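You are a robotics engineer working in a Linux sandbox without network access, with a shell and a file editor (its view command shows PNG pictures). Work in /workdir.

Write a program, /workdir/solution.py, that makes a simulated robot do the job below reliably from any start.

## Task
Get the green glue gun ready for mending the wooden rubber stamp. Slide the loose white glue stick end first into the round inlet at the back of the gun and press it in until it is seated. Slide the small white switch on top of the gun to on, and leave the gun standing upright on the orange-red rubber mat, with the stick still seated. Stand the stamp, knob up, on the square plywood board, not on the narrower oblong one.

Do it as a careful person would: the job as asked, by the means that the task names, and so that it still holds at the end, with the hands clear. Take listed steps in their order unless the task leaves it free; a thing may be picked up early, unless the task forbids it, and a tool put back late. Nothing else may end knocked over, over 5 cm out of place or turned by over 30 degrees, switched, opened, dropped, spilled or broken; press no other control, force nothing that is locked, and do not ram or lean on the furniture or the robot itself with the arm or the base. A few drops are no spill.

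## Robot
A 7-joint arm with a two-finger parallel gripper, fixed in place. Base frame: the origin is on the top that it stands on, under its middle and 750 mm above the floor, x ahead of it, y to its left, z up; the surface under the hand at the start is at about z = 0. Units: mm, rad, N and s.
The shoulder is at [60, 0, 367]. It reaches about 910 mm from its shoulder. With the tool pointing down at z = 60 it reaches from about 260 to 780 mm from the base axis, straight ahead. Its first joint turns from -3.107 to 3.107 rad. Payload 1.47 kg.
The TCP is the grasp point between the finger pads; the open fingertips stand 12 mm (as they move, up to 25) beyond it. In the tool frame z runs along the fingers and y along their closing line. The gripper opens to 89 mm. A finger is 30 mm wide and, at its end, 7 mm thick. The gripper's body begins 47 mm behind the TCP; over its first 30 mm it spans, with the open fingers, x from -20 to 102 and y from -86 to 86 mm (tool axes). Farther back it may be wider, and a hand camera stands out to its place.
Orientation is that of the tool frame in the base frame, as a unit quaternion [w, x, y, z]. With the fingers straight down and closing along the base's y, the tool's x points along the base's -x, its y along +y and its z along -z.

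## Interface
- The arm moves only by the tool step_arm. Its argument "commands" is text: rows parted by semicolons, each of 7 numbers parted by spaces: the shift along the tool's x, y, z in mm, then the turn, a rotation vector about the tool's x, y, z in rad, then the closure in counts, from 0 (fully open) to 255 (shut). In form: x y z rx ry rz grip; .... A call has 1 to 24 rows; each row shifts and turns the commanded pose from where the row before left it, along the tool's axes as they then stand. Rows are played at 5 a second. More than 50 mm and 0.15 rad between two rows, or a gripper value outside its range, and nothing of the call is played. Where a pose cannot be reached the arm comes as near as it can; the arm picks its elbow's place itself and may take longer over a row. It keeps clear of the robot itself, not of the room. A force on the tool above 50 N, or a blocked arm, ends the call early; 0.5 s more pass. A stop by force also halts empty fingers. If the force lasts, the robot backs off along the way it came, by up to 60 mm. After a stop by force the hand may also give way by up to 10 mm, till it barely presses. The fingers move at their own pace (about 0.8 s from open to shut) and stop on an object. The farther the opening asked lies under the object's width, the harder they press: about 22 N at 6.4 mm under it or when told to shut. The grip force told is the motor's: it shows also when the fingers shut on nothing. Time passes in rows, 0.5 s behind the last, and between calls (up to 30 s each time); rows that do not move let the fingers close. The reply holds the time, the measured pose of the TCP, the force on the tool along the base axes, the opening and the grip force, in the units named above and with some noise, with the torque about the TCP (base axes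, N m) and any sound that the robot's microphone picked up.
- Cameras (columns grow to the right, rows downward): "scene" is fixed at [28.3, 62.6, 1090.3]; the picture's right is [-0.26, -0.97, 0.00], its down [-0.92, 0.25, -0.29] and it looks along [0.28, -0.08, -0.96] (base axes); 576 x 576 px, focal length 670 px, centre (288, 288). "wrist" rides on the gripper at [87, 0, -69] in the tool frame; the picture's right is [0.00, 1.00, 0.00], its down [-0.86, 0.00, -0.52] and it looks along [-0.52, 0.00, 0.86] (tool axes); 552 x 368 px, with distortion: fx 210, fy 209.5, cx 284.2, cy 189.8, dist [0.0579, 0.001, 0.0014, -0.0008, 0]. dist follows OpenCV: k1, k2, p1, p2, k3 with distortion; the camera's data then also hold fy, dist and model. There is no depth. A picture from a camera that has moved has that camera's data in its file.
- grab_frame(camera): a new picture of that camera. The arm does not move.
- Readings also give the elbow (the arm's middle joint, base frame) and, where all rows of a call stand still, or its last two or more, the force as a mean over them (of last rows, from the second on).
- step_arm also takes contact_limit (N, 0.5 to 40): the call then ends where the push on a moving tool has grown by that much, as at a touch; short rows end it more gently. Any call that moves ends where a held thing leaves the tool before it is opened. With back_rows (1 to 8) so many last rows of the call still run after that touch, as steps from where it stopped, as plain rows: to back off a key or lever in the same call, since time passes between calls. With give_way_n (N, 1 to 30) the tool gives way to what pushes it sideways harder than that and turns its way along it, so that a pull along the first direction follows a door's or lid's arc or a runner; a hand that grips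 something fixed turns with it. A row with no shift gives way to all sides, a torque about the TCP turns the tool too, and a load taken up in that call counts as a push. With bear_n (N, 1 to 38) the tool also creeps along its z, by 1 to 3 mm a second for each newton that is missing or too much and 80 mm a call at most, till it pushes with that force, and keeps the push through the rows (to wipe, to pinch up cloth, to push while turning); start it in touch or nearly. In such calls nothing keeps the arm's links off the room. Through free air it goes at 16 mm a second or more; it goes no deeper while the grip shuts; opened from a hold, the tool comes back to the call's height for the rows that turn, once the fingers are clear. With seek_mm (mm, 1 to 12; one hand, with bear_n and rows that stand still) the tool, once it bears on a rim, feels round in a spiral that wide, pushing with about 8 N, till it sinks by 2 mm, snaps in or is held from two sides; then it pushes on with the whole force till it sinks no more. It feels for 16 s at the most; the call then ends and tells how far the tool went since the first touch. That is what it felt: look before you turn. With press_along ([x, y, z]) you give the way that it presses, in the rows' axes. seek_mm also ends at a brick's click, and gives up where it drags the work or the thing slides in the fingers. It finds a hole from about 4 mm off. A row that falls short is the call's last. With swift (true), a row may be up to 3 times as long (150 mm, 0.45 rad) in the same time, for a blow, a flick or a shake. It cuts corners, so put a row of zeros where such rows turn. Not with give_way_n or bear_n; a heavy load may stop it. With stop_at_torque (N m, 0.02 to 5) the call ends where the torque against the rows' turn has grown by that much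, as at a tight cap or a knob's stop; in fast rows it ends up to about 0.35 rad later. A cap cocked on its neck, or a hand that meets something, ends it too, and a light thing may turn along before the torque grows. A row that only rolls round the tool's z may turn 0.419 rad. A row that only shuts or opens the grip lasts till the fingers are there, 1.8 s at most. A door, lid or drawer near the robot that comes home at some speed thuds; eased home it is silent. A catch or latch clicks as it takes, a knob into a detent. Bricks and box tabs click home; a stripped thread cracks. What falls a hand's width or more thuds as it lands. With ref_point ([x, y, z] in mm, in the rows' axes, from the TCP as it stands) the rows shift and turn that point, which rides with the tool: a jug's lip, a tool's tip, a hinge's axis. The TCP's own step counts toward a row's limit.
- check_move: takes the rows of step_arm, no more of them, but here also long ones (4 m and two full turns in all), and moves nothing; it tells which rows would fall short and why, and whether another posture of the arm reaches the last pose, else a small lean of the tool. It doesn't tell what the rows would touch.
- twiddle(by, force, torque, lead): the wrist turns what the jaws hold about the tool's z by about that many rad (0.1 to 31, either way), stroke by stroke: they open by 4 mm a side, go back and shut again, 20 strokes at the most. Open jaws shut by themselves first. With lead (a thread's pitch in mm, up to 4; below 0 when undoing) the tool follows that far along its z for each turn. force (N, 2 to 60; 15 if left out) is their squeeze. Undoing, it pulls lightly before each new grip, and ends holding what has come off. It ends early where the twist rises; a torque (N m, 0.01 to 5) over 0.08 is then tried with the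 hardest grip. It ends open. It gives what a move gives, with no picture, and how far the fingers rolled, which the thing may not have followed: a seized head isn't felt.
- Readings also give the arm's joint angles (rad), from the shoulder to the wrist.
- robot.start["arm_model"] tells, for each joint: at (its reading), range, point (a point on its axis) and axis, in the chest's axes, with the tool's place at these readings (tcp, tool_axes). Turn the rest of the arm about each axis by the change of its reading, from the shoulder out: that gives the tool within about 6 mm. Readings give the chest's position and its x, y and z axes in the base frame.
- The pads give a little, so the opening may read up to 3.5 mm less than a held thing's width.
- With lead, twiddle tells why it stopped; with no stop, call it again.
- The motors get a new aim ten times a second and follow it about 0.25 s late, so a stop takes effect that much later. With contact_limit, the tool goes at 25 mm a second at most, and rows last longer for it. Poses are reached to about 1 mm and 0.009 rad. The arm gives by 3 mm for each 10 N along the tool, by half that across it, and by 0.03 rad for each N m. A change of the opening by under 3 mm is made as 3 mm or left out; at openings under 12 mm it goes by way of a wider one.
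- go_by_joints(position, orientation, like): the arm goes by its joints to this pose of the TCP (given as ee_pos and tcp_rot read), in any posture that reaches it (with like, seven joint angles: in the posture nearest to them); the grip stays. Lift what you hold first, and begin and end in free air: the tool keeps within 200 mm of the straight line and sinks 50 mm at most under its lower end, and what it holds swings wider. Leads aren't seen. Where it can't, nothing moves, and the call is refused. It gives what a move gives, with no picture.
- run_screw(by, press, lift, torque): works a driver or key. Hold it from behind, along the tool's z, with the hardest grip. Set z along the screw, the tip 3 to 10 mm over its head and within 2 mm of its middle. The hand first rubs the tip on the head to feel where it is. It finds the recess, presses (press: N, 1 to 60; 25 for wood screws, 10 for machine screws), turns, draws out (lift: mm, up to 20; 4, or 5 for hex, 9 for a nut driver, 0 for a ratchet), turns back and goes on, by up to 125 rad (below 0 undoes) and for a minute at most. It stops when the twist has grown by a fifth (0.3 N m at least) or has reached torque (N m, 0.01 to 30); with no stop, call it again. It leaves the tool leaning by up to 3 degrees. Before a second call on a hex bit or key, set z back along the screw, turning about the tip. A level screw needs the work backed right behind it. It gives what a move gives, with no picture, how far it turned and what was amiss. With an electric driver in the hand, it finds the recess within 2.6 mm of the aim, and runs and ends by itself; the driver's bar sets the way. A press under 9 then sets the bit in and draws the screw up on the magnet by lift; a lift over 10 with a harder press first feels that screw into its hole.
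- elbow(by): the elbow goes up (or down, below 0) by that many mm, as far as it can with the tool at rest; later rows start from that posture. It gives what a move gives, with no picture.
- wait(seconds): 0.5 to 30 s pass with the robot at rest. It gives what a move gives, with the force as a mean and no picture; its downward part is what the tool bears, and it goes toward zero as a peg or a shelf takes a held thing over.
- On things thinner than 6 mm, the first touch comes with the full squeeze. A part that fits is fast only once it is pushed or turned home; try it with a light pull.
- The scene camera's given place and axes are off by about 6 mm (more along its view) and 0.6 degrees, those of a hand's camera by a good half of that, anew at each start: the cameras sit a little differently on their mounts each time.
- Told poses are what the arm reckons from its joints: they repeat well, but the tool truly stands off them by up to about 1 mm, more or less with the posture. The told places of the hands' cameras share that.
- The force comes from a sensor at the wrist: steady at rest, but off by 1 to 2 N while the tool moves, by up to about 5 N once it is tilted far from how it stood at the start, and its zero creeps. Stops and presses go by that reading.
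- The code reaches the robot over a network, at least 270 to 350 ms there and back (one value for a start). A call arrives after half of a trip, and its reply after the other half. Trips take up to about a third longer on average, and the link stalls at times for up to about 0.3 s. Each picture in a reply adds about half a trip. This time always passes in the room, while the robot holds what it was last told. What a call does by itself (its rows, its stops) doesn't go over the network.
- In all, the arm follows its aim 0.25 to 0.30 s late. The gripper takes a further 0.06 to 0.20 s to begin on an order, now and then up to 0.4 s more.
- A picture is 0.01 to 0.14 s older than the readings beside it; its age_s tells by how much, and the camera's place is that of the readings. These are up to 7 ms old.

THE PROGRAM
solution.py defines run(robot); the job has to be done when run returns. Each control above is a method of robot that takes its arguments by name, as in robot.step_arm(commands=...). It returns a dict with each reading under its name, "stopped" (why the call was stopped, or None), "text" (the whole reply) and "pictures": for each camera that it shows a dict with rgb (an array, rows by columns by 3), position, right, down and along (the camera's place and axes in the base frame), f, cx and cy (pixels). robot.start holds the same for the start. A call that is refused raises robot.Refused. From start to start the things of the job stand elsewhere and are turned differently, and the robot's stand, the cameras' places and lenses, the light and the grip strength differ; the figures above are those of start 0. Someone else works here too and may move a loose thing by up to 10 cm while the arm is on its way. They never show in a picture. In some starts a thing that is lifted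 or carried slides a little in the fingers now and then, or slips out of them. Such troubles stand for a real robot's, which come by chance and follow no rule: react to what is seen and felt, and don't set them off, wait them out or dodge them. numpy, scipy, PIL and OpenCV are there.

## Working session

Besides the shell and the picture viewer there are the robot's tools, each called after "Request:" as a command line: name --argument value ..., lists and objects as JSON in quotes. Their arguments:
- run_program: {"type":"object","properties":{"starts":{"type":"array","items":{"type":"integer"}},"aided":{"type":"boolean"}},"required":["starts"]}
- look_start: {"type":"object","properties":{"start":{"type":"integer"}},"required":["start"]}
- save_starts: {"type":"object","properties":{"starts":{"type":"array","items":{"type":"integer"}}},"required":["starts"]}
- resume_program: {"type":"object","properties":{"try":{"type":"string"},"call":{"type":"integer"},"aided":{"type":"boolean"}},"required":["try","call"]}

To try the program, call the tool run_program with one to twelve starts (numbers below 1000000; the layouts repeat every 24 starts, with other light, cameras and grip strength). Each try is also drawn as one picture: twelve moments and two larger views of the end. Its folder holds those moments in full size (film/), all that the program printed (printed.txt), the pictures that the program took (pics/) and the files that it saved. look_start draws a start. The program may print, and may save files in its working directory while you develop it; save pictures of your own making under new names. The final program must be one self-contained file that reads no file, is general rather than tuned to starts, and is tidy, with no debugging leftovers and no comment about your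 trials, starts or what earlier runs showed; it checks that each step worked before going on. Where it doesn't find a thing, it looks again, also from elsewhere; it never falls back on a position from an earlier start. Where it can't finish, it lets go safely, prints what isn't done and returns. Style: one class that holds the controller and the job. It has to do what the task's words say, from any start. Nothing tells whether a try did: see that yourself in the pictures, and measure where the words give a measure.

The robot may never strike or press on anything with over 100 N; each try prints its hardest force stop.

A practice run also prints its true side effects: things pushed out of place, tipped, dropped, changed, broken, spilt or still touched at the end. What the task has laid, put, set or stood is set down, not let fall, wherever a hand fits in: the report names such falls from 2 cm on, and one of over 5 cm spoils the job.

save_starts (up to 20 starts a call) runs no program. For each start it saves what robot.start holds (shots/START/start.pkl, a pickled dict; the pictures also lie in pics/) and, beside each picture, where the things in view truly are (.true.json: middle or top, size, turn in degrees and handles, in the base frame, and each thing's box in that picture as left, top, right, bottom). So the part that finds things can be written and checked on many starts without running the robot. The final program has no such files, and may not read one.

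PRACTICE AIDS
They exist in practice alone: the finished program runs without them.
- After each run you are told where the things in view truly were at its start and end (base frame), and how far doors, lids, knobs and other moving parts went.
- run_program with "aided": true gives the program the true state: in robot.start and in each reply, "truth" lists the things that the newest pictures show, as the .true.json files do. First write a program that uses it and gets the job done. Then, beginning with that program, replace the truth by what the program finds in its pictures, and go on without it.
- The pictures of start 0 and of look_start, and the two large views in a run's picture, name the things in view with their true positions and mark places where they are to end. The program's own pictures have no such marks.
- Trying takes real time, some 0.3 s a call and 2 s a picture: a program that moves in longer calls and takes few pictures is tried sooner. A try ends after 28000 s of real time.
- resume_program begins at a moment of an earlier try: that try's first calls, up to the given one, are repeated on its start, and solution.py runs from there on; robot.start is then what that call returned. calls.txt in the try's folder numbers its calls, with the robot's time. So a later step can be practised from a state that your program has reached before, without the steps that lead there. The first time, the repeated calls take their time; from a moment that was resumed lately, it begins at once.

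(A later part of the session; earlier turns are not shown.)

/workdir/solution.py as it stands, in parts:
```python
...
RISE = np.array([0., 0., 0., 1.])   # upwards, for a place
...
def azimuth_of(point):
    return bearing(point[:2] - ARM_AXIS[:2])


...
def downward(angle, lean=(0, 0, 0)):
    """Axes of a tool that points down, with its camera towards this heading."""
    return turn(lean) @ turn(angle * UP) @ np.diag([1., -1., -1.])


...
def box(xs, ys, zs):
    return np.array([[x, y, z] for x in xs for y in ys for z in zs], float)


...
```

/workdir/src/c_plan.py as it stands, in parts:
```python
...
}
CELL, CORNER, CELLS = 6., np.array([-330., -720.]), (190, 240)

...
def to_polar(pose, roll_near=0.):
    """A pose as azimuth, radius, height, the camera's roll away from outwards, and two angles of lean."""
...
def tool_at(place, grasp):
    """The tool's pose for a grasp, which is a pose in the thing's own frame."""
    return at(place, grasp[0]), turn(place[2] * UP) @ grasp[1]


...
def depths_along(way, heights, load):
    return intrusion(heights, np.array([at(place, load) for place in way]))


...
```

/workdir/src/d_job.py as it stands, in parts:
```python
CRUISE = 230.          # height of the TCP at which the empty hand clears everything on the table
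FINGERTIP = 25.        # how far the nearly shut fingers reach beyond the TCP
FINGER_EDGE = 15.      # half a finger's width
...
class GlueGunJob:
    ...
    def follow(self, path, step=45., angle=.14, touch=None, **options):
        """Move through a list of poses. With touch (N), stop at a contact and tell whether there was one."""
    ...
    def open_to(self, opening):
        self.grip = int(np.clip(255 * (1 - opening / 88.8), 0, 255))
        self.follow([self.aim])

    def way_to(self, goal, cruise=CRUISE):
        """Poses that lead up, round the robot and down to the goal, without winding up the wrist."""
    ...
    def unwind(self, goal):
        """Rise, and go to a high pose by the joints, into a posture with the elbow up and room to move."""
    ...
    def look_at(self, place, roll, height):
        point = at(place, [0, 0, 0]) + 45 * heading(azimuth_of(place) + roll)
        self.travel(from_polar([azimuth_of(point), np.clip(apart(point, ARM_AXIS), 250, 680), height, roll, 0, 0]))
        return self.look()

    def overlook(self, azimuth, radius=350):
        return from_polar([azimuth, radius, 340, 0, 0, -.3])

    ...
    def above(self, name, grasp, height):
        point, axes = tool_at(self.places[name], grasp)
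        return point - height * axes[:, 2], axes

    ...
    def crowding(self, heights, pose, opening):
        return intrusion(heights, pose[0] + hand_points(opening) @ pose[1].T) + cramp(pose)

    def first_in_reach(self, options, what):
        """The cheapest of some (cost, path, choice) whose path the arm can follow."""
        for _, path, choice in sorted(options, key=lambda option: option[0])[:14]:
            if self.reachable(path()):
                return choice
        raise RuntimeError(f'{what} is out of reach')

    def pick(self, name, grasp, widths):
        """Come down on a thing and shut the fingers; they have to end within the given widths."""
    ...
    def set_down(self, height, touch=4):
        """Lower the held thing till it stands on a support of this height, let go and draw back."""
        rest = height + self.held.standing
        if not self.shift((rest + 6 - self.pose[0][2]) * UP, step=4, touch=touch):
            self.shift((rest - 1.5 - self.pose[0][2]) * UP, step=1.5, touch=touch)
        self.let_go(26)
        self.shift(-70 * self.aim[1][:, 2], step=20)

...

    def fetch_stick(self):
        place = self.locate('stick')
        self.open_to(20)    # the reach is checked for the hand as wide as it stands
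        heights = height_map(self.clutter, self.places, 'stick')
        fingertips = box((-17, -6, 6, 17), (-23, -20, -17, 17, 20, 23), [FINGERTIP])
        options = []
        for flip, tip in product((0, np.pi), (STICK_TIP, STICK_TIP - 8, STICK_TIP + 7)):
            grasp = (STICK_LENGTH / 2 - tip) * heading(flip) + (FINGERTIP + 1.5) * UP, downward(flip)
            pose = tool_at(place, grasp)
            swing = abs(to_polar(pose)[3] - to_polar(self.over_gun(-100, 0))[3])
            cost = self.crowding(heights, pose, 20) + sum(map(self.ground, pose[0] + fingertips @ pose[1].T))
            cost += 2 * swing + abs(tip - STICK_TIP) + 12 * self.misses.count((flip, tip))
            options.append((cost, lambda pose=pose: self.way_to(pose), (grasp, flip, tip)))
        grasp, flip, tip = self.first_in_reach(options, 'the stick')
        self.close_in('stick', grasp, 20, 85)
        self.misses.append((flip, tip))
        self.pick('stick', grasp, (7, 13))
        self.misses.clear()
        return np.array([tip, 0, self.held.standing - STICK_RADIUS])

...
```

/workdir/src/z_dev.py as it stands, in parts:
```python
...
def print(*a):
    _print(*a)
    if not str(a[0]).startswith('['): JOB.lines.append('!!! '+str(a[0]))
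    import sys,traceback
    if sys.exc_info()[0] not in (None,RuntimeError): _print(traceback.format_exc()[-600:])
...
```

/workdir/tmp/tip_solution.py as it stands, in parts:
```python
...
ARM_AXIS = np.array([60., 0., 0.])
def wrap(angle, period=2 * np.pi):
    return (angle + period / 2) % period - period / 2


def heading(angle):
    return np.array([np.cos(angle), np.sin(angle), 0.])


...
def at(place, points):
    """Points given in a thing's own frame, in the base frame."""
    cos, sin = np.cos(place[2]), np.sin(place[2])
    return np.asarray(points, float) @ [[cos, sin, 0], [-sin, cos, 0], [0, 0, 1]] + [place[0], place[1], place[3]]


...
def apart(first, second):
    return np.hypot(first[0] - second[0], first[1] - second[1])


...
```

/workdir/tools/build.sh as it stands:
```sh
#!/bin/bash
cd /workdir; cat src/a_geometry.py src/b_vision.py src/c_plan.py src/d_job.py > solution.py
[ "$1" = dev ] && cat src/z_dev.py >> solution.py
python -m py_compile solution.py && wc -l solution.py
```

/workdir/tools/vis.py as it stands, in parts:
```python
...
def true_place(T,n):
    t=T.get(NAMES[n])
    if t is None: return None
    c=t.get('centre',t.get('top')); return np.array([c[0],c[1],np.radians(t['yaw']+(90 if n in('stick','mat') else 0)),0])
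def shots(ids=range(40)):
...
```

```bash
cd /workdir && cat src/b_vision.py src/z_dev.py; cat tools/dev_reach2.py; cat tools/mkresume.py
```

```text
# The things, each as convex parts in its own frame. The gun's x points to its nozzle.
STICK_LENGTH, STICK_RADIUS = 100., 5.5
INLET_X, BORE_DEPTH, BORE_Z = -75., 56., 95.
SWITCH_X, SWITCH_Z, SWITCH_STROKE = -54.4, 121., 9.
FLATS = ('mat', 'board')
FALLS = {'stamp on its side': (np.pi / 2, 1.58, 15), 'stamp on its end': (0, 1.88, 25)}
HANDLE = [lathe([(22, 6.5), (40, 6.5)], upright=True), lathe([(40, 6.5), (60, 13), (68, 12), (73, 8)], upright=True)]
SHAPES = {
    'stick': [lathe([(-50, STICK_RADIUS), (50, STICK_RADIUS)], height=STICK_RADIUS)],
    'gun': [lathe([(INLET_X, 12.4), (-63, 16), (0, 16.8), (25, 17), (49, 14.6), (60.5, 9)], height=BORE_Z),
            slab([(-71, 80), (-68, 55), (-38, 53), (30, 78)], 12),
            slab([(-68, 55), (-76, 8), (-46, 8), (-40, 55)], 12)],
    'stamp': [box((-32, 32), (-15, 15), (17, 20)), lathe([(45, 7), (60, 14), (68, 14), (76, 7)], upright=True)],
    'stamp top': [box((-32, -14), (-15, 15), [20]), box((14, 32), (-15, 15), [20]),
                  lathe([(71, 11), (76, 7)], upright=True)],
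    'stamp on its side': [box((-32, 32), [15], (2, 20)), *HANDLE],
    'stamp on its end': [box([-32], (-15, 15), (2, 20)), *HANDLE],
    'board': [box((-47.5, 47.5), (-47.5, 47.5), [5])],
    'mat': [box((-125, 125), (-65, 65), [6])],
}
SHAPES |= {name: [toppled(part, *fall) for part in SHAPES[name]] for name, fall in FALLS.items()}
OPEN_FINGER = [box((-15, 15), (45, 51), (-45, 10.3)), box((-15, 15), (45, 53), (-45, -4.7))]
COLOURS = {'stick': 'white', 'gun': 'green', 'board': 'wood', 'mat': 'red', 'stamp top': 'raised'}
COLOURS |= dict.fromkeys(['stamp', *FALLS], 'stamp')
SYMMETRY = dict.fromkeys(SHAPES, np.pi) | dict.fromkeys(['gun', *FALLS], 2 * np.pi) | {'board': np.pi / 2}


def top_of(support):
    return SHAPES[support][0][0, 2]


def ramp(values, middle, width):
    return np.clip((values - middle) / width + .5, 0, 1)


def develop(picture, offset, tones, board=None):
    """A view: the picture freed of distortion, as maps of how well each pixel fits each colour.

    Colours are judged against the table top, whose tone for this camera gathers in the list tones.
    The stamp has the board's colour, so at the board's place only what is lit and raised counts for it.
    """
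    lens = np.array([[picture['f'], 0, picture['cx']], [0, picture.get('fy', picture['f']), picture['cy']], [0, 0, 1]])
    axes = np.array([picture['right'], picture['down'], picture['along']], float)
    view = SimpleNamespace(eye=np.asarray(picture['position'], float) + offset, matrix=lens @ axes)
    image = cv2.GaussianBlur(picture['rgb'].astype(np.float32), (0, 0), .6)
    image = np.dstack([image, np.ones_like(image[..., 0])])
    if 'dist' in picture:
        image = cv2.undistort(image, lens, np.asarray(picture['dist'], float))
    view.inside = image[..., 3] > .99
    logs = np.log(image[..., :3] + 4)
    red, yellow, light = logs[..., 0] - logs[..., 1], logs[..., 1] - logs[..., 2], logs[..., 1]

    top = box(np.arange(200, 500, 4.), np.arange(-200, 300, 4.), [0])
    top = np.array([sample(view, layer, top) for layer in (red, yellow)])
    top = top[:, (top[0] > .25) & (top[1] > .4)]
    if top.shape[1] > 1000:
        tones.append(np.median(top, axis=1))
    tone = np.median(tones, axis=0) if tones else (.43, .65)
    red, yellow = red - np.float32(tone[0]), yellow - np.float32(tone[1])
    table = view.inside & (abs(red) < .07) & (abs(yellow) < .2)
    light = light - np.median(light[table if table.sum() > 1000 else view.inside])

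    grey, green = -(red + yellow / 2), yellow / 2 - red
    pale = ramp(grey, .24, .16) * ramp(-green, -.33, .1) * ramp(light, .2, .3)
    around = cv2.GaussianBlur(light * pale, (0, 0), 6) / (cv2.GaussianBlur(pale, (0, 0), 6) + 1e-3)
    view.colour = {
        'pale': pale,
        'raised': pale * ramp(light - around, .04, .14),
        'white': cv2.dilate(ramp(grey, .55, .1) * ramp(-yellow, .38, .1), np.ones((3, 3))) * ramp(light, .6, .5),
        'plain': ramp(grey, .45, .2) * ramp(-yellow, .28, .2) * ramp(light, -.05, .3),
        'bright': ramp(light, .65, .2),
        'wood': pale * ramp(-grey, -.63, .08),
        'green': ramp(green, .24, .3) * ramp(-red, .28, .3),
        'red': ramp(-green, .24, .2) * ramp(light, -.3, .3),
        'crimson': ramp(red - yellow, .5, .2),
        'dark': ramp(grey, .33, .3) * ramp(-light, -.1, .3) * ramp(-green, -.3, .1),
    }
    groove = cv2.morphologyEx(light, cv2.MORPH_BLACKHAT, np.ones((7, 7)))
    view.colour['cord'] = ramp(groove, .17, .15) * ramp(grey, .13, .1) * ramp(-light, 0, .3)
    view.colour['not green'] = 1 - view.colour['green']
    on_board = outline(view, [] if board is None else model_of('board')(board), 1)
    view.colour['stamp'] = np.where(on_board, ramp(view.colour['raised'], .5, .3), pale)
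    return view


def project(view, points):
    pixels = (points - view.eye) @ view.matrix.T
    return pixels[..., :2] / np.maximum(pixels[..., 2:], 1)


def unproject(view, pixels, height):
    rays = np.column_stack([pixels, np.ones(len(pixels))]) @ np.linalg.inv(view.matrix).T
    return view.eye + rays * (height - view.eye[2]) / np.minimum(rays[:, 2:], -.05)


def sample(view, layer, points):
    """A map's values where these points appear, NaN for those outside the picture."""
    columns, rows = np.moveaxis(np.rint(project(view, points)).astype(int), -1, 0)
    index = np.clip(rows, 0, layer.shape[0] - 1), np.clip(columns, 0, layer.shape[1] - 1)
    return np.where((rows == index[0]) & (columns == index[1]) & view.inside[index], layer[index], np.nan)


def outline(view, parts, grow):
    mask = np.zeros(view.inside.shape, np.uint8)
    for part in parts:
        cv2.fillConvexPoly(mask, cv2.convexHull(np.int32(np.clip(project(view, part), -1e4, 1e4))), 1)
    return cv2.dilate(mask, np.ones((2 * grow + 1,) * 2)) > 0


def window(view, colour, parts, margin, size, hidden):
    """A rescaled cut-out round these parts, in which outlines are compared with a colour."""
    pixels = project(view, np.vstack(parts))
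    centre = np.vstack(parts).mean(axis=0)
    per_mm = np.linalg.norm(view.matrix[0] - view.matrix[2] * (view.matrix[0] @ view.matrix[2])) / max(
        (centre - view.eye) @ view.matrix[2], 30)
    low = np.maximum(pixels.min(axis=0), -150) - margin * per_mm - 4
    high = np.minimum(pixels.max(axis=0), 700) + margin * per_mm + 4
    zoom = size / max(*(high - low), 8)
    shape = tuple(np.maximum((high - low) * zoom, 8).astype(int))
    warp = np.column_stack([np.eye(2) * zoom, -low * zoom])
    match = cv2.warpAffine(view.colour[colour], warp, shape)
    seen = cv2.warpAffine(view.inside.astype(np.float32), warp, shape)
    for name in hidden:
        seen *= 1 - cv2.warpAffine(view.colour[name], warp, shape) * (1 - match)
    reach = (4 * per_mm + 1.5) * zoom
    around = cv2.GaussianBlur(match * seen, (0, 0), reach) / (cv2.GaussianBlur(seen, (0, 0), reach) + 1e-3)

    def draw(parts):
        mask = np.zeros(match.shape, np.uint8)
        for part in parts:
            corners = np.clip((project(view, part) - low) * zoom, -1e4, 1e4)
            cv2.fillConvexPoly(mask, cv2.convexHull(np.int32(corners * 16)), 1, cv2.LINE_8, 4)
        return mask

    return SimpleNamespace(draw=draw, low=low, zoom=zoom, reach=reach, vote=(2 * match - 1) * seen,
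                           gain=(match - .25 - around / 2) * seen)


def fit(view, colour, model, start, steps, hidden=('dark',)):
    """Adjust a model's parameters till its outline covers the colour; gives (quality, parameters).

    Parameters with a step of 0 stay fixed. The quality is 1 for an outline that is filled, free and fully in view.
    """
    start, steps = np.asarray(start, float), np.diag(steps)[np.nonzero(steps)]
    cut = window(view, colour, model(start), 14, 330, hidden)

    def loss(change):
        mask = cut.draw(model(start + change @ steps))
        return -cv2.mean(cut.gain, mask)[0] * cv2.countNonZero(mask) + change @ change

    best = np.zeros(len(steps))
    for spread in (1., -.4):
        simplex = np.vstack([best, best + spread * np.eye(len(steps))])
        best = minimize(loss, best, method='Nelder-Mead',
                        options={'initial_simplex': simplex, 'xatol': .02, 'fatol': 5., 'maxfev': 150}).x
    mask = cut.draw(model(start + best @ steps))
    depth = cv2.distanceTransform(mask, cv2.DIST_L2, 3) - cv2.distanceTransform(1 - mask, cv2.DIST_L2, 3)
    slack = .7 * cut.zoom + .008 * mask.sum() ** .5
    band = (abs(depth) > slack) & (abs(depth) < 2 * slack + .035 * mask.sum() ** .5)
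    rim, ring = (np.uint8(band & (mask == side)) for side in (1, 0))
    quality = min(cv2.mean(cut.vote, rim)[0], cv2.mean(cut.vote, mask)[0] + .2, -cv2.mean(cut.vote, ring)[0])
    return quality, start + best @ steps


def model_of(name):
    return lambda place: [at(place, part) for part in SHAPES[name]]


def refine(view, name, place, steps=(3, 3, .06, 0)):
    hidden = {'gun': ('dark', 'white'), 'mat': ('dark', 'white', 'green')}.get(name, ('dark',))
    quality, place = fit(view, COLOURS[name], model_of(name), place, steps, hidden)
    return quality + .35 * (name == 'stamp top'), place    # light and shade never fit as neatly as a colour


def nozzle_first(view, place):
    """Of the two ways that a gun's barrel may point, the one with the switch behind and the collar ahead."""
    def marks(place):
        spots = {'white': box(range(-70, -35, 3), (-3, 0, 3), [119]), 'red': box(range(55, 78, 2), (-5, 0, 5), [98])}
        return sum(np.nansum(sample(view, view.colour[colour], at(place, spots[colour]))) for colour in spots)
    return max(place, np.array([*at(place, [-17, 0, 0])[:2], place[2] + np.pi, place[3]]), key=marks)


def search(view, name, centre, support, margin):
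    """The best fit of a thing, turned any way, within a margin round a point, as (quality, place)."""
    model, height = model_of(name), support + np.vstack(SHAPES[name])[:, 2].mean()
    cut = window(view, COLOURS[name], model([*centre, 0, support]) + model([*centre, np.pi / 2, support]),
                 margin, 130, ('dark',))
    anchor = (project(view, np.array([*centre, height])) - cut.low) * cut.zoom
    guesses = [(-np.inf, [*centre, 0, support])]
    for angle in np.arange(0, np.pi * (1 + (name in FALLS)), np.pi / 18):
        mask = np.float32(cut.draw(model([*centre, angle, support])))
        left, top, width, depth = cv2.boundingRect(np.uint8(mask))
        if width:
            scores = cv2.matchTemplate(cut.gain, mask[top:top + depth, left:left + width], cv2.TM_CCORR)
            _, score, _, corner = cv2.minMaxLoc(scores)
            pixel = (anchor + corner - (left, top)) / cut.zoom + cut.low
            guesses.append((score, [*unproject(view, [pixel], height)[0, :2], angle, support]))
    place = np.array(max(guesses)[1])
    return refine(view, name, nozzle_first(view, place) if name == 'gun' else place)


def find(view, name):
    """Every place where the view shows something like this thing, as (quality, place)."""
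    points = np.vstack(SHAPES[name])
    length, height = np.linalg.norm(np.ptp(points, axis=0)), points[:, 2].mean()
    mask = np.uint8((view.colour[COLOURS[name]] > .5) & view.inside)
    mask = cv2.morphologyEx(mask, cv2.MORPH_OPEN, np.ones((2, 2) if name == 'stick' else (3, 3)))
    found = []
    for contour in cv2.findContours(mask, cv2.RETR_EXTERNAL, cv2.CHAIN_APPROX_NONE)[0]:
        if cv2.contourArea(contour) >= 40:
            centre, sides, _ = cv2.minAreaRect(np.float32(unproject(view, contour[:, 0], height)[:, :2]))
            if .4 * length < max(sides) < 2.2 * length and 90 < apart(centre, ARM_AXIS) < 720:
                found.append(search(view, name, centre, 0, max(sides) / 2))
    return found


def camera_offset(view, pose):
    """How far the hand camera sits from its told place, in tool axes, as the open fingers show it."""
    pads = SimpleNamespace(**vars(view))
    pads.inside = view.inside.copy()
    pads.inside[int(project(view, pose[0] + pose[1] @ [0, 0, -6])[1]):] = False

    def fingers(shift):
        return [pose[0] + (part * (1, side, 1) - shift) @ pose[1].T for part in OPEN_FINGER for side in (-1, 1)]
    return fit(pads, 'dark', fingers, np.zeros(3), (2, 2, 2), hidden=())


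def droop(length):
    """How far the end of a stick that stands out of the inlet by this length hangs below the bore's axis."""
    return .6 + 2.1 * length / max(STICK_LENGTH - length, 15) * np.clip((length - 48) / 4, 0, 1)


def stick_in_gun(view, gun):
    """How far the stick stands out of the gun's inlet; None where the inlet is empty."""
    def tail(length):
        points = lathe([(INLET_X - length[0], STICK_RADIUS), (INLET_X, STICK_RADIUS)], height=BORE_Z)
        points[:len(points) // 2, 2] -= droop(length[0])
        return [at(gun, points)]

    lengths = np.arange(14, 100, 2.)
    line = at(gun, [[INLET_X - length, 0, BORE_Z - droop(length)] for length in lengths])
    white = np.nan_to_num(sample(view, view.colour['white'], line)) > .4
    if white[:12].mean() < .75:
        return None
    return fit(view, 'white', tail, [lengths[np.argmax(np.cumsum(white - .5))] - 3], [2], ('dark', 'green'))[1][0]


def switch_travel(view, gun):
    """How far the gun's switch, a gap in the green of its barrel, stands from off; None where it is not seen."""
    def switch(travel):
        return [at(gun, box(SWITCH_X + travel[0] + np.array([-6, 6]), travel[1] + np.array([-5, 5]), (113, 120.5)))]

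    quality, travel = fit(view, 'not green', switch, [SWITCH_STROKE / 2, 0], [3, 1], hidden=())
    return travel[0] if quality > .1 and -3 < travel[0] < SWITCH_STROKE + 3 else None


def stick_in_hand(view, pose, hold, steps):
    """Fit the held stick, given by hold: its tip in the tool's frame."""
    def stick(tip):
        return [pose[0] + (lathe([(-STICK_LENGTH, STICK_RADIUS), (0, STICK_RADIUS)]) + tip) @ pose[1].T]

    front = SimpleNamespace(**vars(view))
    front.inside = view.inside.copy()
    front.inside[int(project(view, pose[0] + pose[1] @ [24, 0, 21])[1]):] = False
    return fit(front, 'plain', stick, hold, steps, hidden=()) if front.inside.any() else (0, hold)


def stick_girth(view, pose, hold):
    """How wide the held stick looks near its tip, in pixels; this changes when it tilts in the fingers."""
    (column, top), (_, bottom) = project(view, pose[0] + (hold - [[7, 0, 0], [20, 0, 0]]) @ pose[1].T).astype(int)
    return np.median(view.colour['plain'][top:bottom, column - 17:column + 18].sum(axis=1))


def trace_cord(views, gun):
    """Follow the gun's cord; gives a point far along it, the angle it winds round the gun's foot, and a score."""
    lines = []
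    for view in views:
        bulk = view.colour['green'] + view.colour['white'] + cv2.erode(view.colour['dark'], np.ones((7, 7)))
        covered = cv2.dilate(bulk, np.ones((7, 7))) > .5
        lines.append(np.where(covered, np.nan, cv2.dilate(view.colour['cord'], np.ones((3, 3)))))
    foot = at(gun, [-59, 0, 0])
    beam = np.array([[*at(gun, [-90, 0, 0])[:2], gun[2] + np.pi, 0, 0]])   # x, y, direction, winding, score
    best = beam[0]
    for _ in range(60):
        bends = np.tile([-.4, -.2, 0, .2, .4], len(beam))
        beam = np.repeat(beam, 5, axis=0)
        beam[:, 2] += bends
        beam[:, :2] += 6 * np.column_stack([np.cos(beam[:, 2]), np.sin(beam[:, 2])])
        outwards = bearing((beam[:, :2] - foot[:2]).T)
        beam[:, 3] += wrap(outwards - gun[2] - np.pi - beam[:, 3])
        points = np.column_stack([beam[:, :2], np.full(len(beam), 3)])
        dark = np.fmax.reduce([sample(view, line, points) for view, line in zip(views, lines)])
        beam[:, 4] += np.where(np.isnan(dark), -.15, np.minimum(4 * dark - 1.5, 1)) - abs(bends) / 2
        beam[:, 4] -= 3 * (abs(within(gun, points)[:, :2] - (-59, 0)) < (27, 19)).all(axis=1)
        beam[:, 4] -= 3 * ((apart(points.T, foot) > 110) & (abs(wrap(beam[:, 2] - outwards)) > .9))
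        beam[:, 4] -= 5 * (abs(beam[:, 2] - gun[2] - np.pi) > 4.4)
        beam = beam[np.argsort(-beam[:, 4])]
        beam = beam[np.sort(np.unique(np.rint(beam[:, :3] / (3, 3, .2)), axis=0, return_index=True)[1])][:300]
        best = max(best, beam[0].copy(), key=lambda state: state[4])
        beam = beam[beam[:, 4] > best[4] - 10]
        if not len(beam):
            break
    return np.array([*best[:2], 0]) + 100 * heading(gun[2] + np.pi + best[3]), best[3], best[4]


import pickle, time
NAMES={'stick':'hot melt stick','gun':'glue gun','stamp':'rubber stamp','board':'plywood coaster blank','mat':'iron rest'}
class Dev(GlueGunJob):
    def __init__(s, robot):
        s.truth={}; s.log=[]; s.stage='start'; s.lines=[]; s.t0=time.time(); s.checks=0; s.path=[]
        super().__init__(robot)
    def say(s,*a,loud=False):
        line=f"[{s.reply['time']:.0f}] "+' '.join(str(np.round(x,1)) if isinstance(x,(np.ndarray,float)) else str(x) for x in a)
        s.lines.append(line)
        if loud: print(line[:200])
    def take(s,rep):
        for t in rep.get('truth') or []: s.truth[t['name']]=t
    def note(s,rep):
        s.take(rep); r=super().note(rep); s.path.append((s.stage,rep['time'],s.pose,rep['ft_force'],rep['ft_torque'],rep['opening'],[*rep['joint angles'],*rep['elbow']],getattr(getattr(s,'held',None),'name',None)))
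        extra=[l for l in rep['text'].split('\n') if l.split(':')[0] not in ('time','ee_pos','tcp_rot','ft_force','ft_torque','opening','finger_force','joint angles','elbow','chest position','chest axes','mean force','stopped') and not l.startswith(('joints allow','stopped'))]
        if rep['stopped'] or (extra and rep['time']>0): s.say('   reply',s.pose[0],'F',rep['ft_force'],'op',rep['opening'],str(rep['stopped'])[:70],[e[:150] for e in extra])
        return r
    def true(s,n):
        t=s.truth.get(NAMES[n])
        if t is None: return None
        c=t.get('centre',t.get('top')); return np.array([c[0],c[1],np.radians(t['yaw']+(90 if n in('stick','mat') else 0)),0])
    def err(s,n):
        t=s.true(n)
        if t is None or n not in s.places: return ''
        p=s.places[n]; return np.array([*within(t,at(p,[0,0,0]))[:2],np.degrees(wrap(p[2]-t[2],SYMMETRY[n]))])
    def look(s,camera='wrist'):
        rep=s.robot.grab_frame(camera=camera); s.take(rep); picture=rep['pictures'][camera]
        s.log.append(dict(name=s.stage,cam=camera,pic=picture,pose=s.pose,truth=dict(s.truth),opening=s.reply['opening'],offset=s.offset.copy(),places={k:v.copy() for k,v in s.places.items()},tones=list(s.tones[camera]),held=s.held and s.held.name))
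        if s.held and NAMES.get(s.held.name) in s.truth:
            t=s.truth[NAMES[s.held.name]]; s.say(f'  inhand #{len(s.log)-1}',s.held.name,(np.array(t['centre'])-s.pose[0])@s.pose[1],'tilt',t.get('tilt'),'op',s.reply['opening'])
        return develop(picture, s.pose[1] @ s.offset if camera == 'wrist' else 0, s.tones[camera], s.places.get('board'))
    def see(s,n,view,*a,**k):
        before=s.places[n].copy(); ok=super().see(n,view,*a,**k); q=refine(view,n,s.places[n])[0]
        s.say(f'  see #{len(s.log)-1}',n,ok,f'q={q:.2f}','shift',float(apart(before,s.places[n])),'err',s.err(n),loud=not ok or apart(before,s.places[n])>15); return ok
    def survey(s):
        s.stage='survey'; r=super().survey(); s.say('survey offset',s.offset,*[x for n in LEAST_QUALITY for x in (n,s.err(n) if n in s.places else 'MISSING')]); return r
    def line_up(s,hold,st):
        super().line_up(hold,st); s.say(f'  line_up #{len(s.log)-1}','hold',hold,'err',s.err('gun'))
    def sight_gun(s,v):
        d=super().sight_gun(v); s.say('    gun went',float(d)); return d
    def enter(s,hold,rise):
        ok=super().enter(hold,rise); s.say('  enter',rise,ok,'F',s.reply['ft_force'],loud=not ok); return ok
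    def first_in_reach(s,options,what):
        s.checks=0; c=super().first_in_reach(options,what); s.say('  plan',what,'checks',s.checks,'cost',float(sorted(o[0] for o in options)[s.checks-1]),*(('lift',float(c[:,3].max()),float(c[:,3].mean()),'turn',float(np.degrees(c[-1][2]-c[0][2])),'from',c[0][:2],'mid',c[10][:2],'to',c[-1][:2]) if isinstance(c,np.ndarray) else ())); return c
    def reachable(s,path):
        s.checks+=1; return super().reachable(path)
    def pick(s,n,g,w):
        super().pick(n,g,w); s.say('  picked',n,s.reply['opening'],s.pose[0],'polar',to_polar(s.pose)[3:],'j',np.array(s.reply['joint angles']))
    def has_slid(s,outline):
        n=len(s.log); r=super().has_slid(outline)
        if len(s.log)>n:
            e=s.log[-1]; s.lines[-1]+=f" F {s.reply['ft_force']} keep {develop(e['pic'],0,list(e['tones'])).colour['green'][outline].mean():.2f}"
        if r: s.say('  slid',s.reply['opening'],s.pose[0])
        return r
    def inspect_gun(s):
        s.stage='inspect'; length,travel=super().inspect_gun(); T=s.truth; tl=None
        if NAMES['stick'] in T and NAMES['gun'] in T: tl=float(INLET_X+50-within(s.true('gun'),np.array(T[NAMES['stick']]['centre']))[0])
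        s.say('state length',length,'true',tl,'switch',travel,'true',T.get('glue gun switch',{}).get('now'),'tilt',T.get(NAMES['gun'],{}).get('tilt')); return length,travel
    def see_stamp(s):
        ok=super().see_stamp(); t=s.truth.get(NAMES['stamp'],{}); q=[round(float(refine(develop(e['pic'],e['pose'][1]@s.offset,list(e['tones']),s.places['board']),s.posture,s.places['stamp'])[0]),2) for e in s.log[-3:]]
        s.say(f'  see_stamp #{len(s.log)-1}',ok,s.posture,q,s.places['stamp'],t.get('centre'),t.get('tilt'),loud=not ok or s.posture in FALLS); return ok
def _stage(name):
    def f(s,*a,**k):
        s.stage=name; s.say('>',name); return getattr(GlueGunJob,name)(s,*a,**k)
    setattr(Dev,name,f)
for _n in ('insert_stick','press_stick','wipe_switch','push_switch','move_gun','stand_stamp','right_stamp','recover'): _stage(_n)
def _unw(s,g): s.say('  unwind',np.array(s.reply['joint angles'])); GlueGunJob.unwind(s,g)
Dev.unwind=_unw
_trace=trace_cord
def trace_cord(views,gun):
    a,w,q=_trace(views,gun); JOB.say('  cord anchor',a,'winding',float(np.degrees(w)),'q',float(q)); return a,w,q
_sih=stick_in_hand
def stick_in_hand(*a):
    r=_sih(*a); JOB.say(f'    hold q={r[0]:.2f}',r[1]); return r
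_print=print
def print(*a):
    _print(*a)
    if not str(a[0]).startswith('['): JOB.lines.append('!!! '+str(a[0]))
    import sys,traceback
    if sys.exc_info()[0] not in (None,RuntimeError): _print(traceback.format_exc()[-600:])
def run(robot):
    global JOB
    job=JOB=Dev(robot)
    try: RESUME(job) if robot.start['time']>0 else job.run()
    finally:
        job.say('real',time.time()-job.t0)
        open('dev.txt','w').write('\n'.join(job.lines)+'\n'); pickle.dump(job.log,open('log.pkl','wb')); pickle.dump((job.clutter,job.path),open('clutter.pkl','wb'))
def RESUME(job):
    import os
    L=pickle.load(open('/workdir/tmp/resume.pkl','rb'))
    for k,v in L.items(): setattr(job,k,v)
    job.grip=int(np.clip(255*(1-job.reply['opening']/88.8),0,255))
    for n in job.todo: job.attempt(getattr(job,n),7)
    job.recover(); print(job.done)
class Done(Exception): pass
class Probe(GlueGunJob):
    def look(s,camera='wrist'): return None
    def locate(s,n):
        s.look_at(s.places[n],0,CRUISE); s.open_to(20); s.why=[]; return s.places[n]
    def reachable(s,path):
        rows = s.rows(path[::-(len(path) // 16 + 1)][::-1], 1000, 3.)
        r=s.robot.check_move(commands='; '.join(text for text, _ in rows))
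        if r.get('would fall short') and hasattr(s,'why'): s.why.append(f'{len(rows)} rows: '+r['text'].replace('\n',' | ')[:420])
        return not r.get('would fall short')
    def close_in(s,*a): raise Done(str(np.round(a[1][0]))+str(np.round(a[1][1][:,2],2)))
def run(robot):
    j=Probe(robot); out=open('probe.txt','w')
    for x,y,yaw in product((80,130,170),(250,265,280,295),(0,)):
            p=np.array([x,y,np.radians(yaw),0])
            j.places={'stick':p,'gun':np.array([450,-250 if y<0 else 50,2.5,0])}
            j.unwind(j.overlook(azimuth_of(p)))
            try: j.fetch_stick()
            except Exception as e: print(np.round(p[:2]),yaw,round(apart(p,ARM_AXIS)),len(j.why),e); out.write(f'{np.round(p[:2])} {yaw} {e}\n'+''.join('    '+w+'\n' for w in j.why))
exec(open("/workdir/tools/vis.py").read())
d,k=sys.argv[1],int(sys.argv[2]); e=list(logs(d))[k]; c,_=pickle.load(open(f'/workdir/runs/{d}/clutter.pkl','rb'))
D=dict(offset=e['offset'],places=e['places'],clutter=c,tones={'wrist':list(e['tones']),'scene':[]},todo=sys.argv[3].split(','))
if len(sys.argv)>4: D.update(eval(sys.argv[4]))
pickle.dump(D,open('/workdir/tmp/resume.pkl','wb'))
```

```bash
cd /workdir && ls runs/042_start121* | head -30; cat runs/042_start121/printed.txt | head -40; sed -n 1,60p runs/042_start121/calls.txt | cut -c1-160
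```

```text
calls.txt
film
film.png
pics
printed.txt
solution.py
Setback: the fingers have missed the stick.
Setback: the stick is out of reach.
Setback: the stick is out of reach.
Setback: the stick is out of reach.
Setback: the stick is out of reach.
Setback: the stick is out of reach.
Setback: the stick is out of reach.
Setback: the stick is out of reach.
Setback: the stick is out of reach.
Setback: the stick is out of reach.
Setback: the stick is out of reach.
Setback: the stick is out of reach.
Setback: the stick is out of reach.
Setback: the stick is out of reach.
Setback: the stick is out of reach.
Setback: the stick is out of reach.
Setback: the stick is out of reach.
Setback: the stick is out of reach.
Setback: the stick is out of reach.
Setback: the stick is out of reach.
Not done: seat the glue stick, switch the gun on, stand the gun on the mat.
1 0.9 s step_arm
2 1.2 s check_move
3 2.2 s step_arm
4 5.5 s go_by_joints
5 5.9 s grab_frame
6 6.3 s grab_frame
7 6.8 s check_move
8 9.7 s step_arm
9 10.0 s grab_frame
10 10.4 s check_move
11 13.1 s step_arm
12 13.4 s grab_frame
13 13.9 s check_move
14 16.1 s step_arm
15 16.5 s grab_frame
16 17.0 s check_move
17 19.2 s step_arm
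18 19.5 s grab_frame
19 20.0 s check_move
20 21.8 s step_arm
21 22.1 s grab_frame
22 22.6 s grab_frame
23 26.6 s check_move
24 32.3 s step_arm
25 34.9 s step_arm
26 35.9 s step_arm
27 36.2 s grab_frame
28 36.7 s check_move
29 40.5 s step_arm
30 40.8 s grab_frame
31 42.7 s step_arm
32 43.0 s check_move
33 44.1 s step_arm
34 44.4 s check_move
35 49.4 s step_arm
36 49.7 s grab_frame
37 51.4 s step_arm
38 54.2 s step_arm
39 55.6 s step_arm
40 56.9 s step_arm
41 58.1 s step_arm
42 59.5 s step_arm
43 59.9 s check_move
44 62.6 s step_arm
45 65.6 s go_by_joints
46 65.9 s check_move
47 69.9 s step_arm
48 71.6 s step_arm
49 71.9 s grab_frame
50 72.3 s check_move
51 76.2 s step_arm
52 76.5 s grab_frame
53 78.5 s step_arm
54 78.8 s check_move
55 79.2 s check_move
56 79.5 s check_move
57 79.7 s check_move
58 80.0 s check_move
59 80.3 s check_move
60 80.6 s check_move
```

View /workdir/runs/042_start121/film.png

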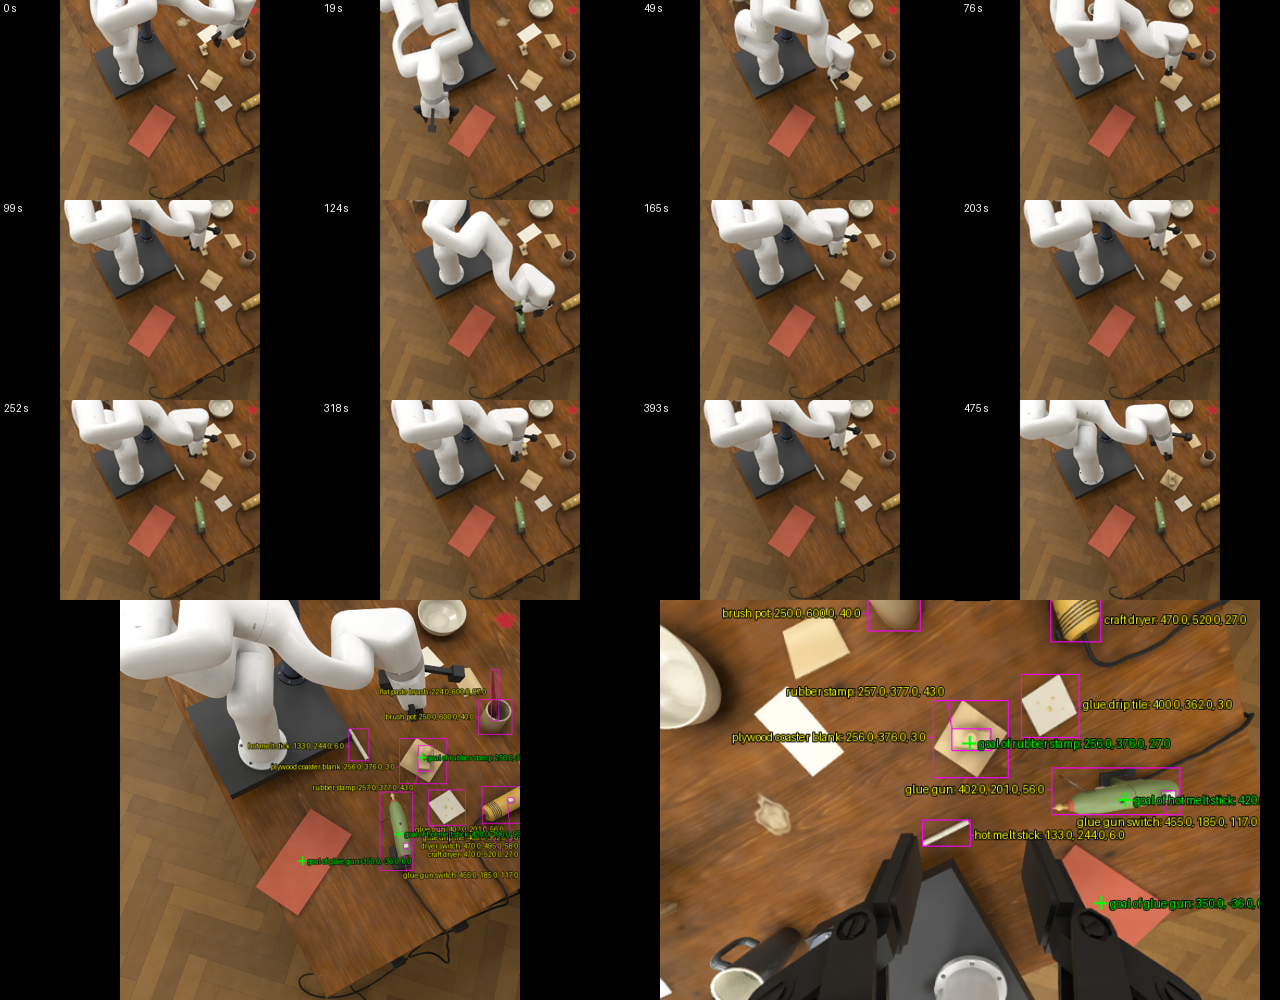

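```bash
cd /workdir && ls runs/042_start121/pics | head -40; cat runs/043*/probe.txt | cut -c1-480 | head -50
```

```text
000_scene.json
000_scene.png
000_wrist.json
000_wrist.png
006_wrist.json
006_wrist.png
007_scene.json
007_scene.png
010_wrist.json
010_wrist.png
014_wrist.json
014_wrist.png
017_wrist.json
017_wrist.png
021_wrist.json
021_wrist.png
024_wrist.json
024_wrist.png
025_scene.json
025_scene.png
031_wrist.json
031_wrist.png
035_wrist.json
035_wrist.png
042_wrist.json
042_wrist.png
058_wrist.json
058_wrist.png
062_wrist.json
062_wrist.png
078_wrist.json
078_wrist.png
082_wrist.json
082_wrist.png
098_wrist.json
098_wrist.png
102_wrist.json
102_wrist.png
117_wrist.json
117_wrist.pngcat: 'runs/043*/probe.txt': No such file or directory
```

```bash
cd /workdir && cat tools/vis.py; ls runs | tail -3; cat runs/043*/*/probe.txt runs/043*/probe.txt 2>/dev/null | cut -c1-400 | head -30; ls shots | wc -l
```

```text
import sys,pickle,json,glob,numpy as np,cv2
for f in sorted(glob.glob('/workdir/src/[abc]_*.py')): exec(open(f).read())
NAMES={'stick':'hot melt stick','gun':'glue gun','stamp':'rubber stamp','board':'plywood coaster blank','mat':'iron rest'}
def true_place(T,n):
    t=T.get(NAMES[n])
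    if t is None: return None
    c=t.get('centre',t.get('top')); return np.array([c[0],c[1],np.radians(t['yaw']+(90 if n in('stick','mat') else 0)),0])
def shots(ids=range(40)):
    for i in ids:
        s=pickle.load(open(f'/workdir/shots/{i}/start.pkl','rb')); T={}
        for j in (i%24,i%24+24):
          for g in glob.glob(f'/workdir/shots/{j}/pics/*.true.json'):
            for t in json.load(open(g))['things']: T.setdefault(t['name'],t)
        for cam in ('scene','wrist'):
            w,x,y,z=s['tcp_rot']
            yield dict(name=f'{i}{cam[0]}',cam=cam,pic=s['pictures'][cam],truth=T,pose=(np.array(s['ee_pos']),Rotation.from_quat([x,y,z,w]).as_matrix()))
def logs(*ds):
    for d in ds:
        for k,e in enumerate(pickle.load(open(f'/workdir/runs/{d}/log.pkl','rb'))):
            e['name']=f"{d[-7:]}:{k}"; yield e
def paint(v):
    c=v.colour; out=np.zeros(v.inside.shape+(3,),np.float32)
    for n,col in dict(white=(255,255,255),green=(0,255,0),wood=(0,200,255),red=(0,0,255),dark=(160,60,0)).items(): out+=c[n][...,None]*np.float32(col)
    return np.clip(out*v.inside[...,None],0,255).astype(np.uint8)
042_start122
042_start123
043_start112
40
```

```bash
cd /workdir && cat > tmp/near.py <<'E'
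exec(open('/workdir/tools/vis.py').read())
rng=np.random.default_rng(0)
tot=0
for i,e in enumerate(list(shots(range(24)))[::2]):
    p=true_place(e['truth'],'stick')
    if p is None: print(i,None); continue
    def wall(q): return np.hypot(max(abs(q[0])-138,0),max(q[1]-215,-132-q[1],0))
    n=0;N=2000
    for _ in range(N):
        d=rng.uniform(50,100)*heading(rng.uniform(0,7)); q=p.copy(); q[:2]+=d[:2]
        ends=[at(q,[s,0,0]) for s in (-50,0,50)]
        if min(map(wall,ends))<8: continue
        n+= max(wall(at(q,[s,0,0])) for s in (-22,22))<60
    tot+=n/N
    print(i,np.round(p[:2]),round(np.degrees(wrap(p[2],np.pi))),round(wall(p)),round(apart(p,ARM_AXIS)),n/N)
print(tot/24)
E
python3 tmp/near.py; cat runs/043_start112/probe.txt | cut -c1-400 | head -30
```

```text
0 [318.  78.] -45 180 270 0.0
1 [220. 280.] 0 105 322 0.0595
2 [283.  42.] -45 145 227 0.0
3 [ 280. -220.] -90 167 311 0.0
4 [318.  78.] -45 180 270 0.0
5 [ 177. -205.] -45 83 236 0.004
6 [ 177. -205.] -45 83 236 0.004
7 [ 270. -120.] 0 132 242 0.0
8 [ 177. -205.] -45 83 236 0.002
9 [ 270. -120.] 0 132 242 0.001
10 [318.  78.] -45 180 270 0.0
11 [220. 280.] 0 105 322 0.056
12 [ 270. -120.] 0 132 242 0.0
13 [247.   7.] -45 109 187 0.005
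14 [170. 280.] 0 72 301 0.1335
15 [ 270. -120.] 0 132 242 0.0005
16 [318.  78.] -45 180 270 0.0
17 [ 270. -120.] 0 132 242 0.0005
18 [318.  78.] -45 180 270 0.0
19 [170. 280.] 0 72 301 0.1175
20 [ 270. -120.] 0 132 242 0.0005
21 [ 270. -120.] 0 132 242 0.0005
22 [354.  42.] -45 216 297 0.0
23 [283.  42.] -45 145 227 0.0
0.016020833333333335cat: runs/043_start112/probe.txt: No such file or directory
```

```bash
cd /workdir && python3 - <<'E'
p='src/d_job.py'; s=open(p).read()
old=s[s.index("        grasp, flip, tip = self.first_in_reach(options, 'the stick')"):s.index("        self.close_in('stick', grasp, 20, 85)")]
new='''        try:
            grasp, flip, tip = self.first_in_reach(options, 'the stick')
        except RuntimeError:
            self.draw_stick_out(heights)
            raise
'''
s=s.replace(old,new)
old="    def fetch_stick(self):\n"
new='''    def draw_stick_out(self, heights):
        """Pinch an end of the stick with a leaning hand and lay it down farther from the robot's stand."""
        place, options = self.places['stick'], []
        for end, flip, lean in product((1, -1), (0, np.pi), (0, .3, .6)):
            corner, axes = np.array([end * (44 + 8 * (not lean)), 0, 1.5]), downward(flip, (0, end * lean, 0))
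            grasp = corner - axes @ [end * np.cos(flip) * FINGER_EDGE, 0, FINGERTIP], axes
            pose = tool_at(place, grasp)
            cost = self.crowding(heights, pose, 20) + 30 * lean + 2 * abs(to_polar(pose)[3])
            options.append((cost, lambda grasp=grasp: self.way_to(self.above('stick', grasp, 85)) + [
                tool_at(place, grasp)], grasp))
        grasp = self.first_in_reach(options, 'the end of the stick')
        self.close_in('stick', grasp, 20, 85)
        place, options = self.places['stick'], []
        for angle in np.arange(0, 2 * np.pi, np.pi / 8):
            way = place + np.outer(np.linspace(0, 70, 8), [*heading(angle), 0]) + 10 * RISE
            cost = depths_along(way, heights, STICK_LINE).sum() + sum(map(self.ground, at(way[-1], STICK_LINE)))
            path = [tool_at(spot, grasp) for spot in way]
            options.append((cost - apart(way[-1], ARM_AXIS), lambda path=path: path, (path, way[-1])))
        self.pick('stick', grasp, (7, 13))
        path, spot = self.first_in_reach(options, 'a place to lay the stick')
        self.follow(path, step=8)
        self.places['stick'] = np.array([*spot[:3], 0])
        self.set_down(0)

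    def fetch_stick(self):
'''
s=s.replace(old,new)
open(p,'w').write(s)
p='src/c_plan.py'; s=open(p).read()
s=s.replace("CELL, CORNER, CELLS =","STICK_LINE = box(range(-50, 51, 20), [0], [0])\nCELL, CORNER, CELLS =")
open(p,'w').write(s)
E
cat > tools/dev_reach3.py <<'E'
class Done(Exception): pass
class Probe(GlueGunJob):
    def look(s,camera='wrist'): return None
    def locate(s,n):
        s.look_at(s.places[n],0,CRUISE); s.open_to(20); s.why=[]; return s.places[n]
    def reachable(s,path):
        rows = s.rows(path[::-(len(path) // 16 + 1)][::-1], 1000, 3.)
        r=s.robot.check_move(commands='; '.join(text for text, _ in rows))
        if r.get('would fall short') and hasattr(s,'why'): s.why.append(f'{len(rows)} rows: '+r['text'].replace('\n',' | ')[:420])
        return not r.get('would fall short')
    def close_in(s,*a): raise Done(str(np.round(a[1][0]))+str(np.round(a[1][1][:,2],2))+str(np.round(a[1][1][:,0],1)))
def run(robot):
    j=Probe(robot); out=open('probe.txt','w')
    for x,y,yaw in list(product((80,105,130,160),(230,244,258),(0,)))+[(150,-170,-45),(130,-185,-45),(190,-130,-45),(185,7,-45),(200,-30,-45),(200,-110,0)]:
            p=np.array([x,y,np.radians(yaw),0])
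            j.places={'stick':p,'gun':np.array([450,-250 if y<0 else 50,2.5,0])}
            j.unwind(j.overlook(azimuth_of(p)))
            try: j.fetch_stick()
            except Exception as e: print(np.round(p[:2]),yaw,round(apart(p,ARM_AXIS)),len(j.why),e); out.write(f'{np.round(p[:2])} {yaw} {e}\n'+''.join('    '+w+'\n' for w in j.why))
E
tools/build.sh && cat tools/dev_reach3.py >> solution.py
```

```text
1224 solution.py
```

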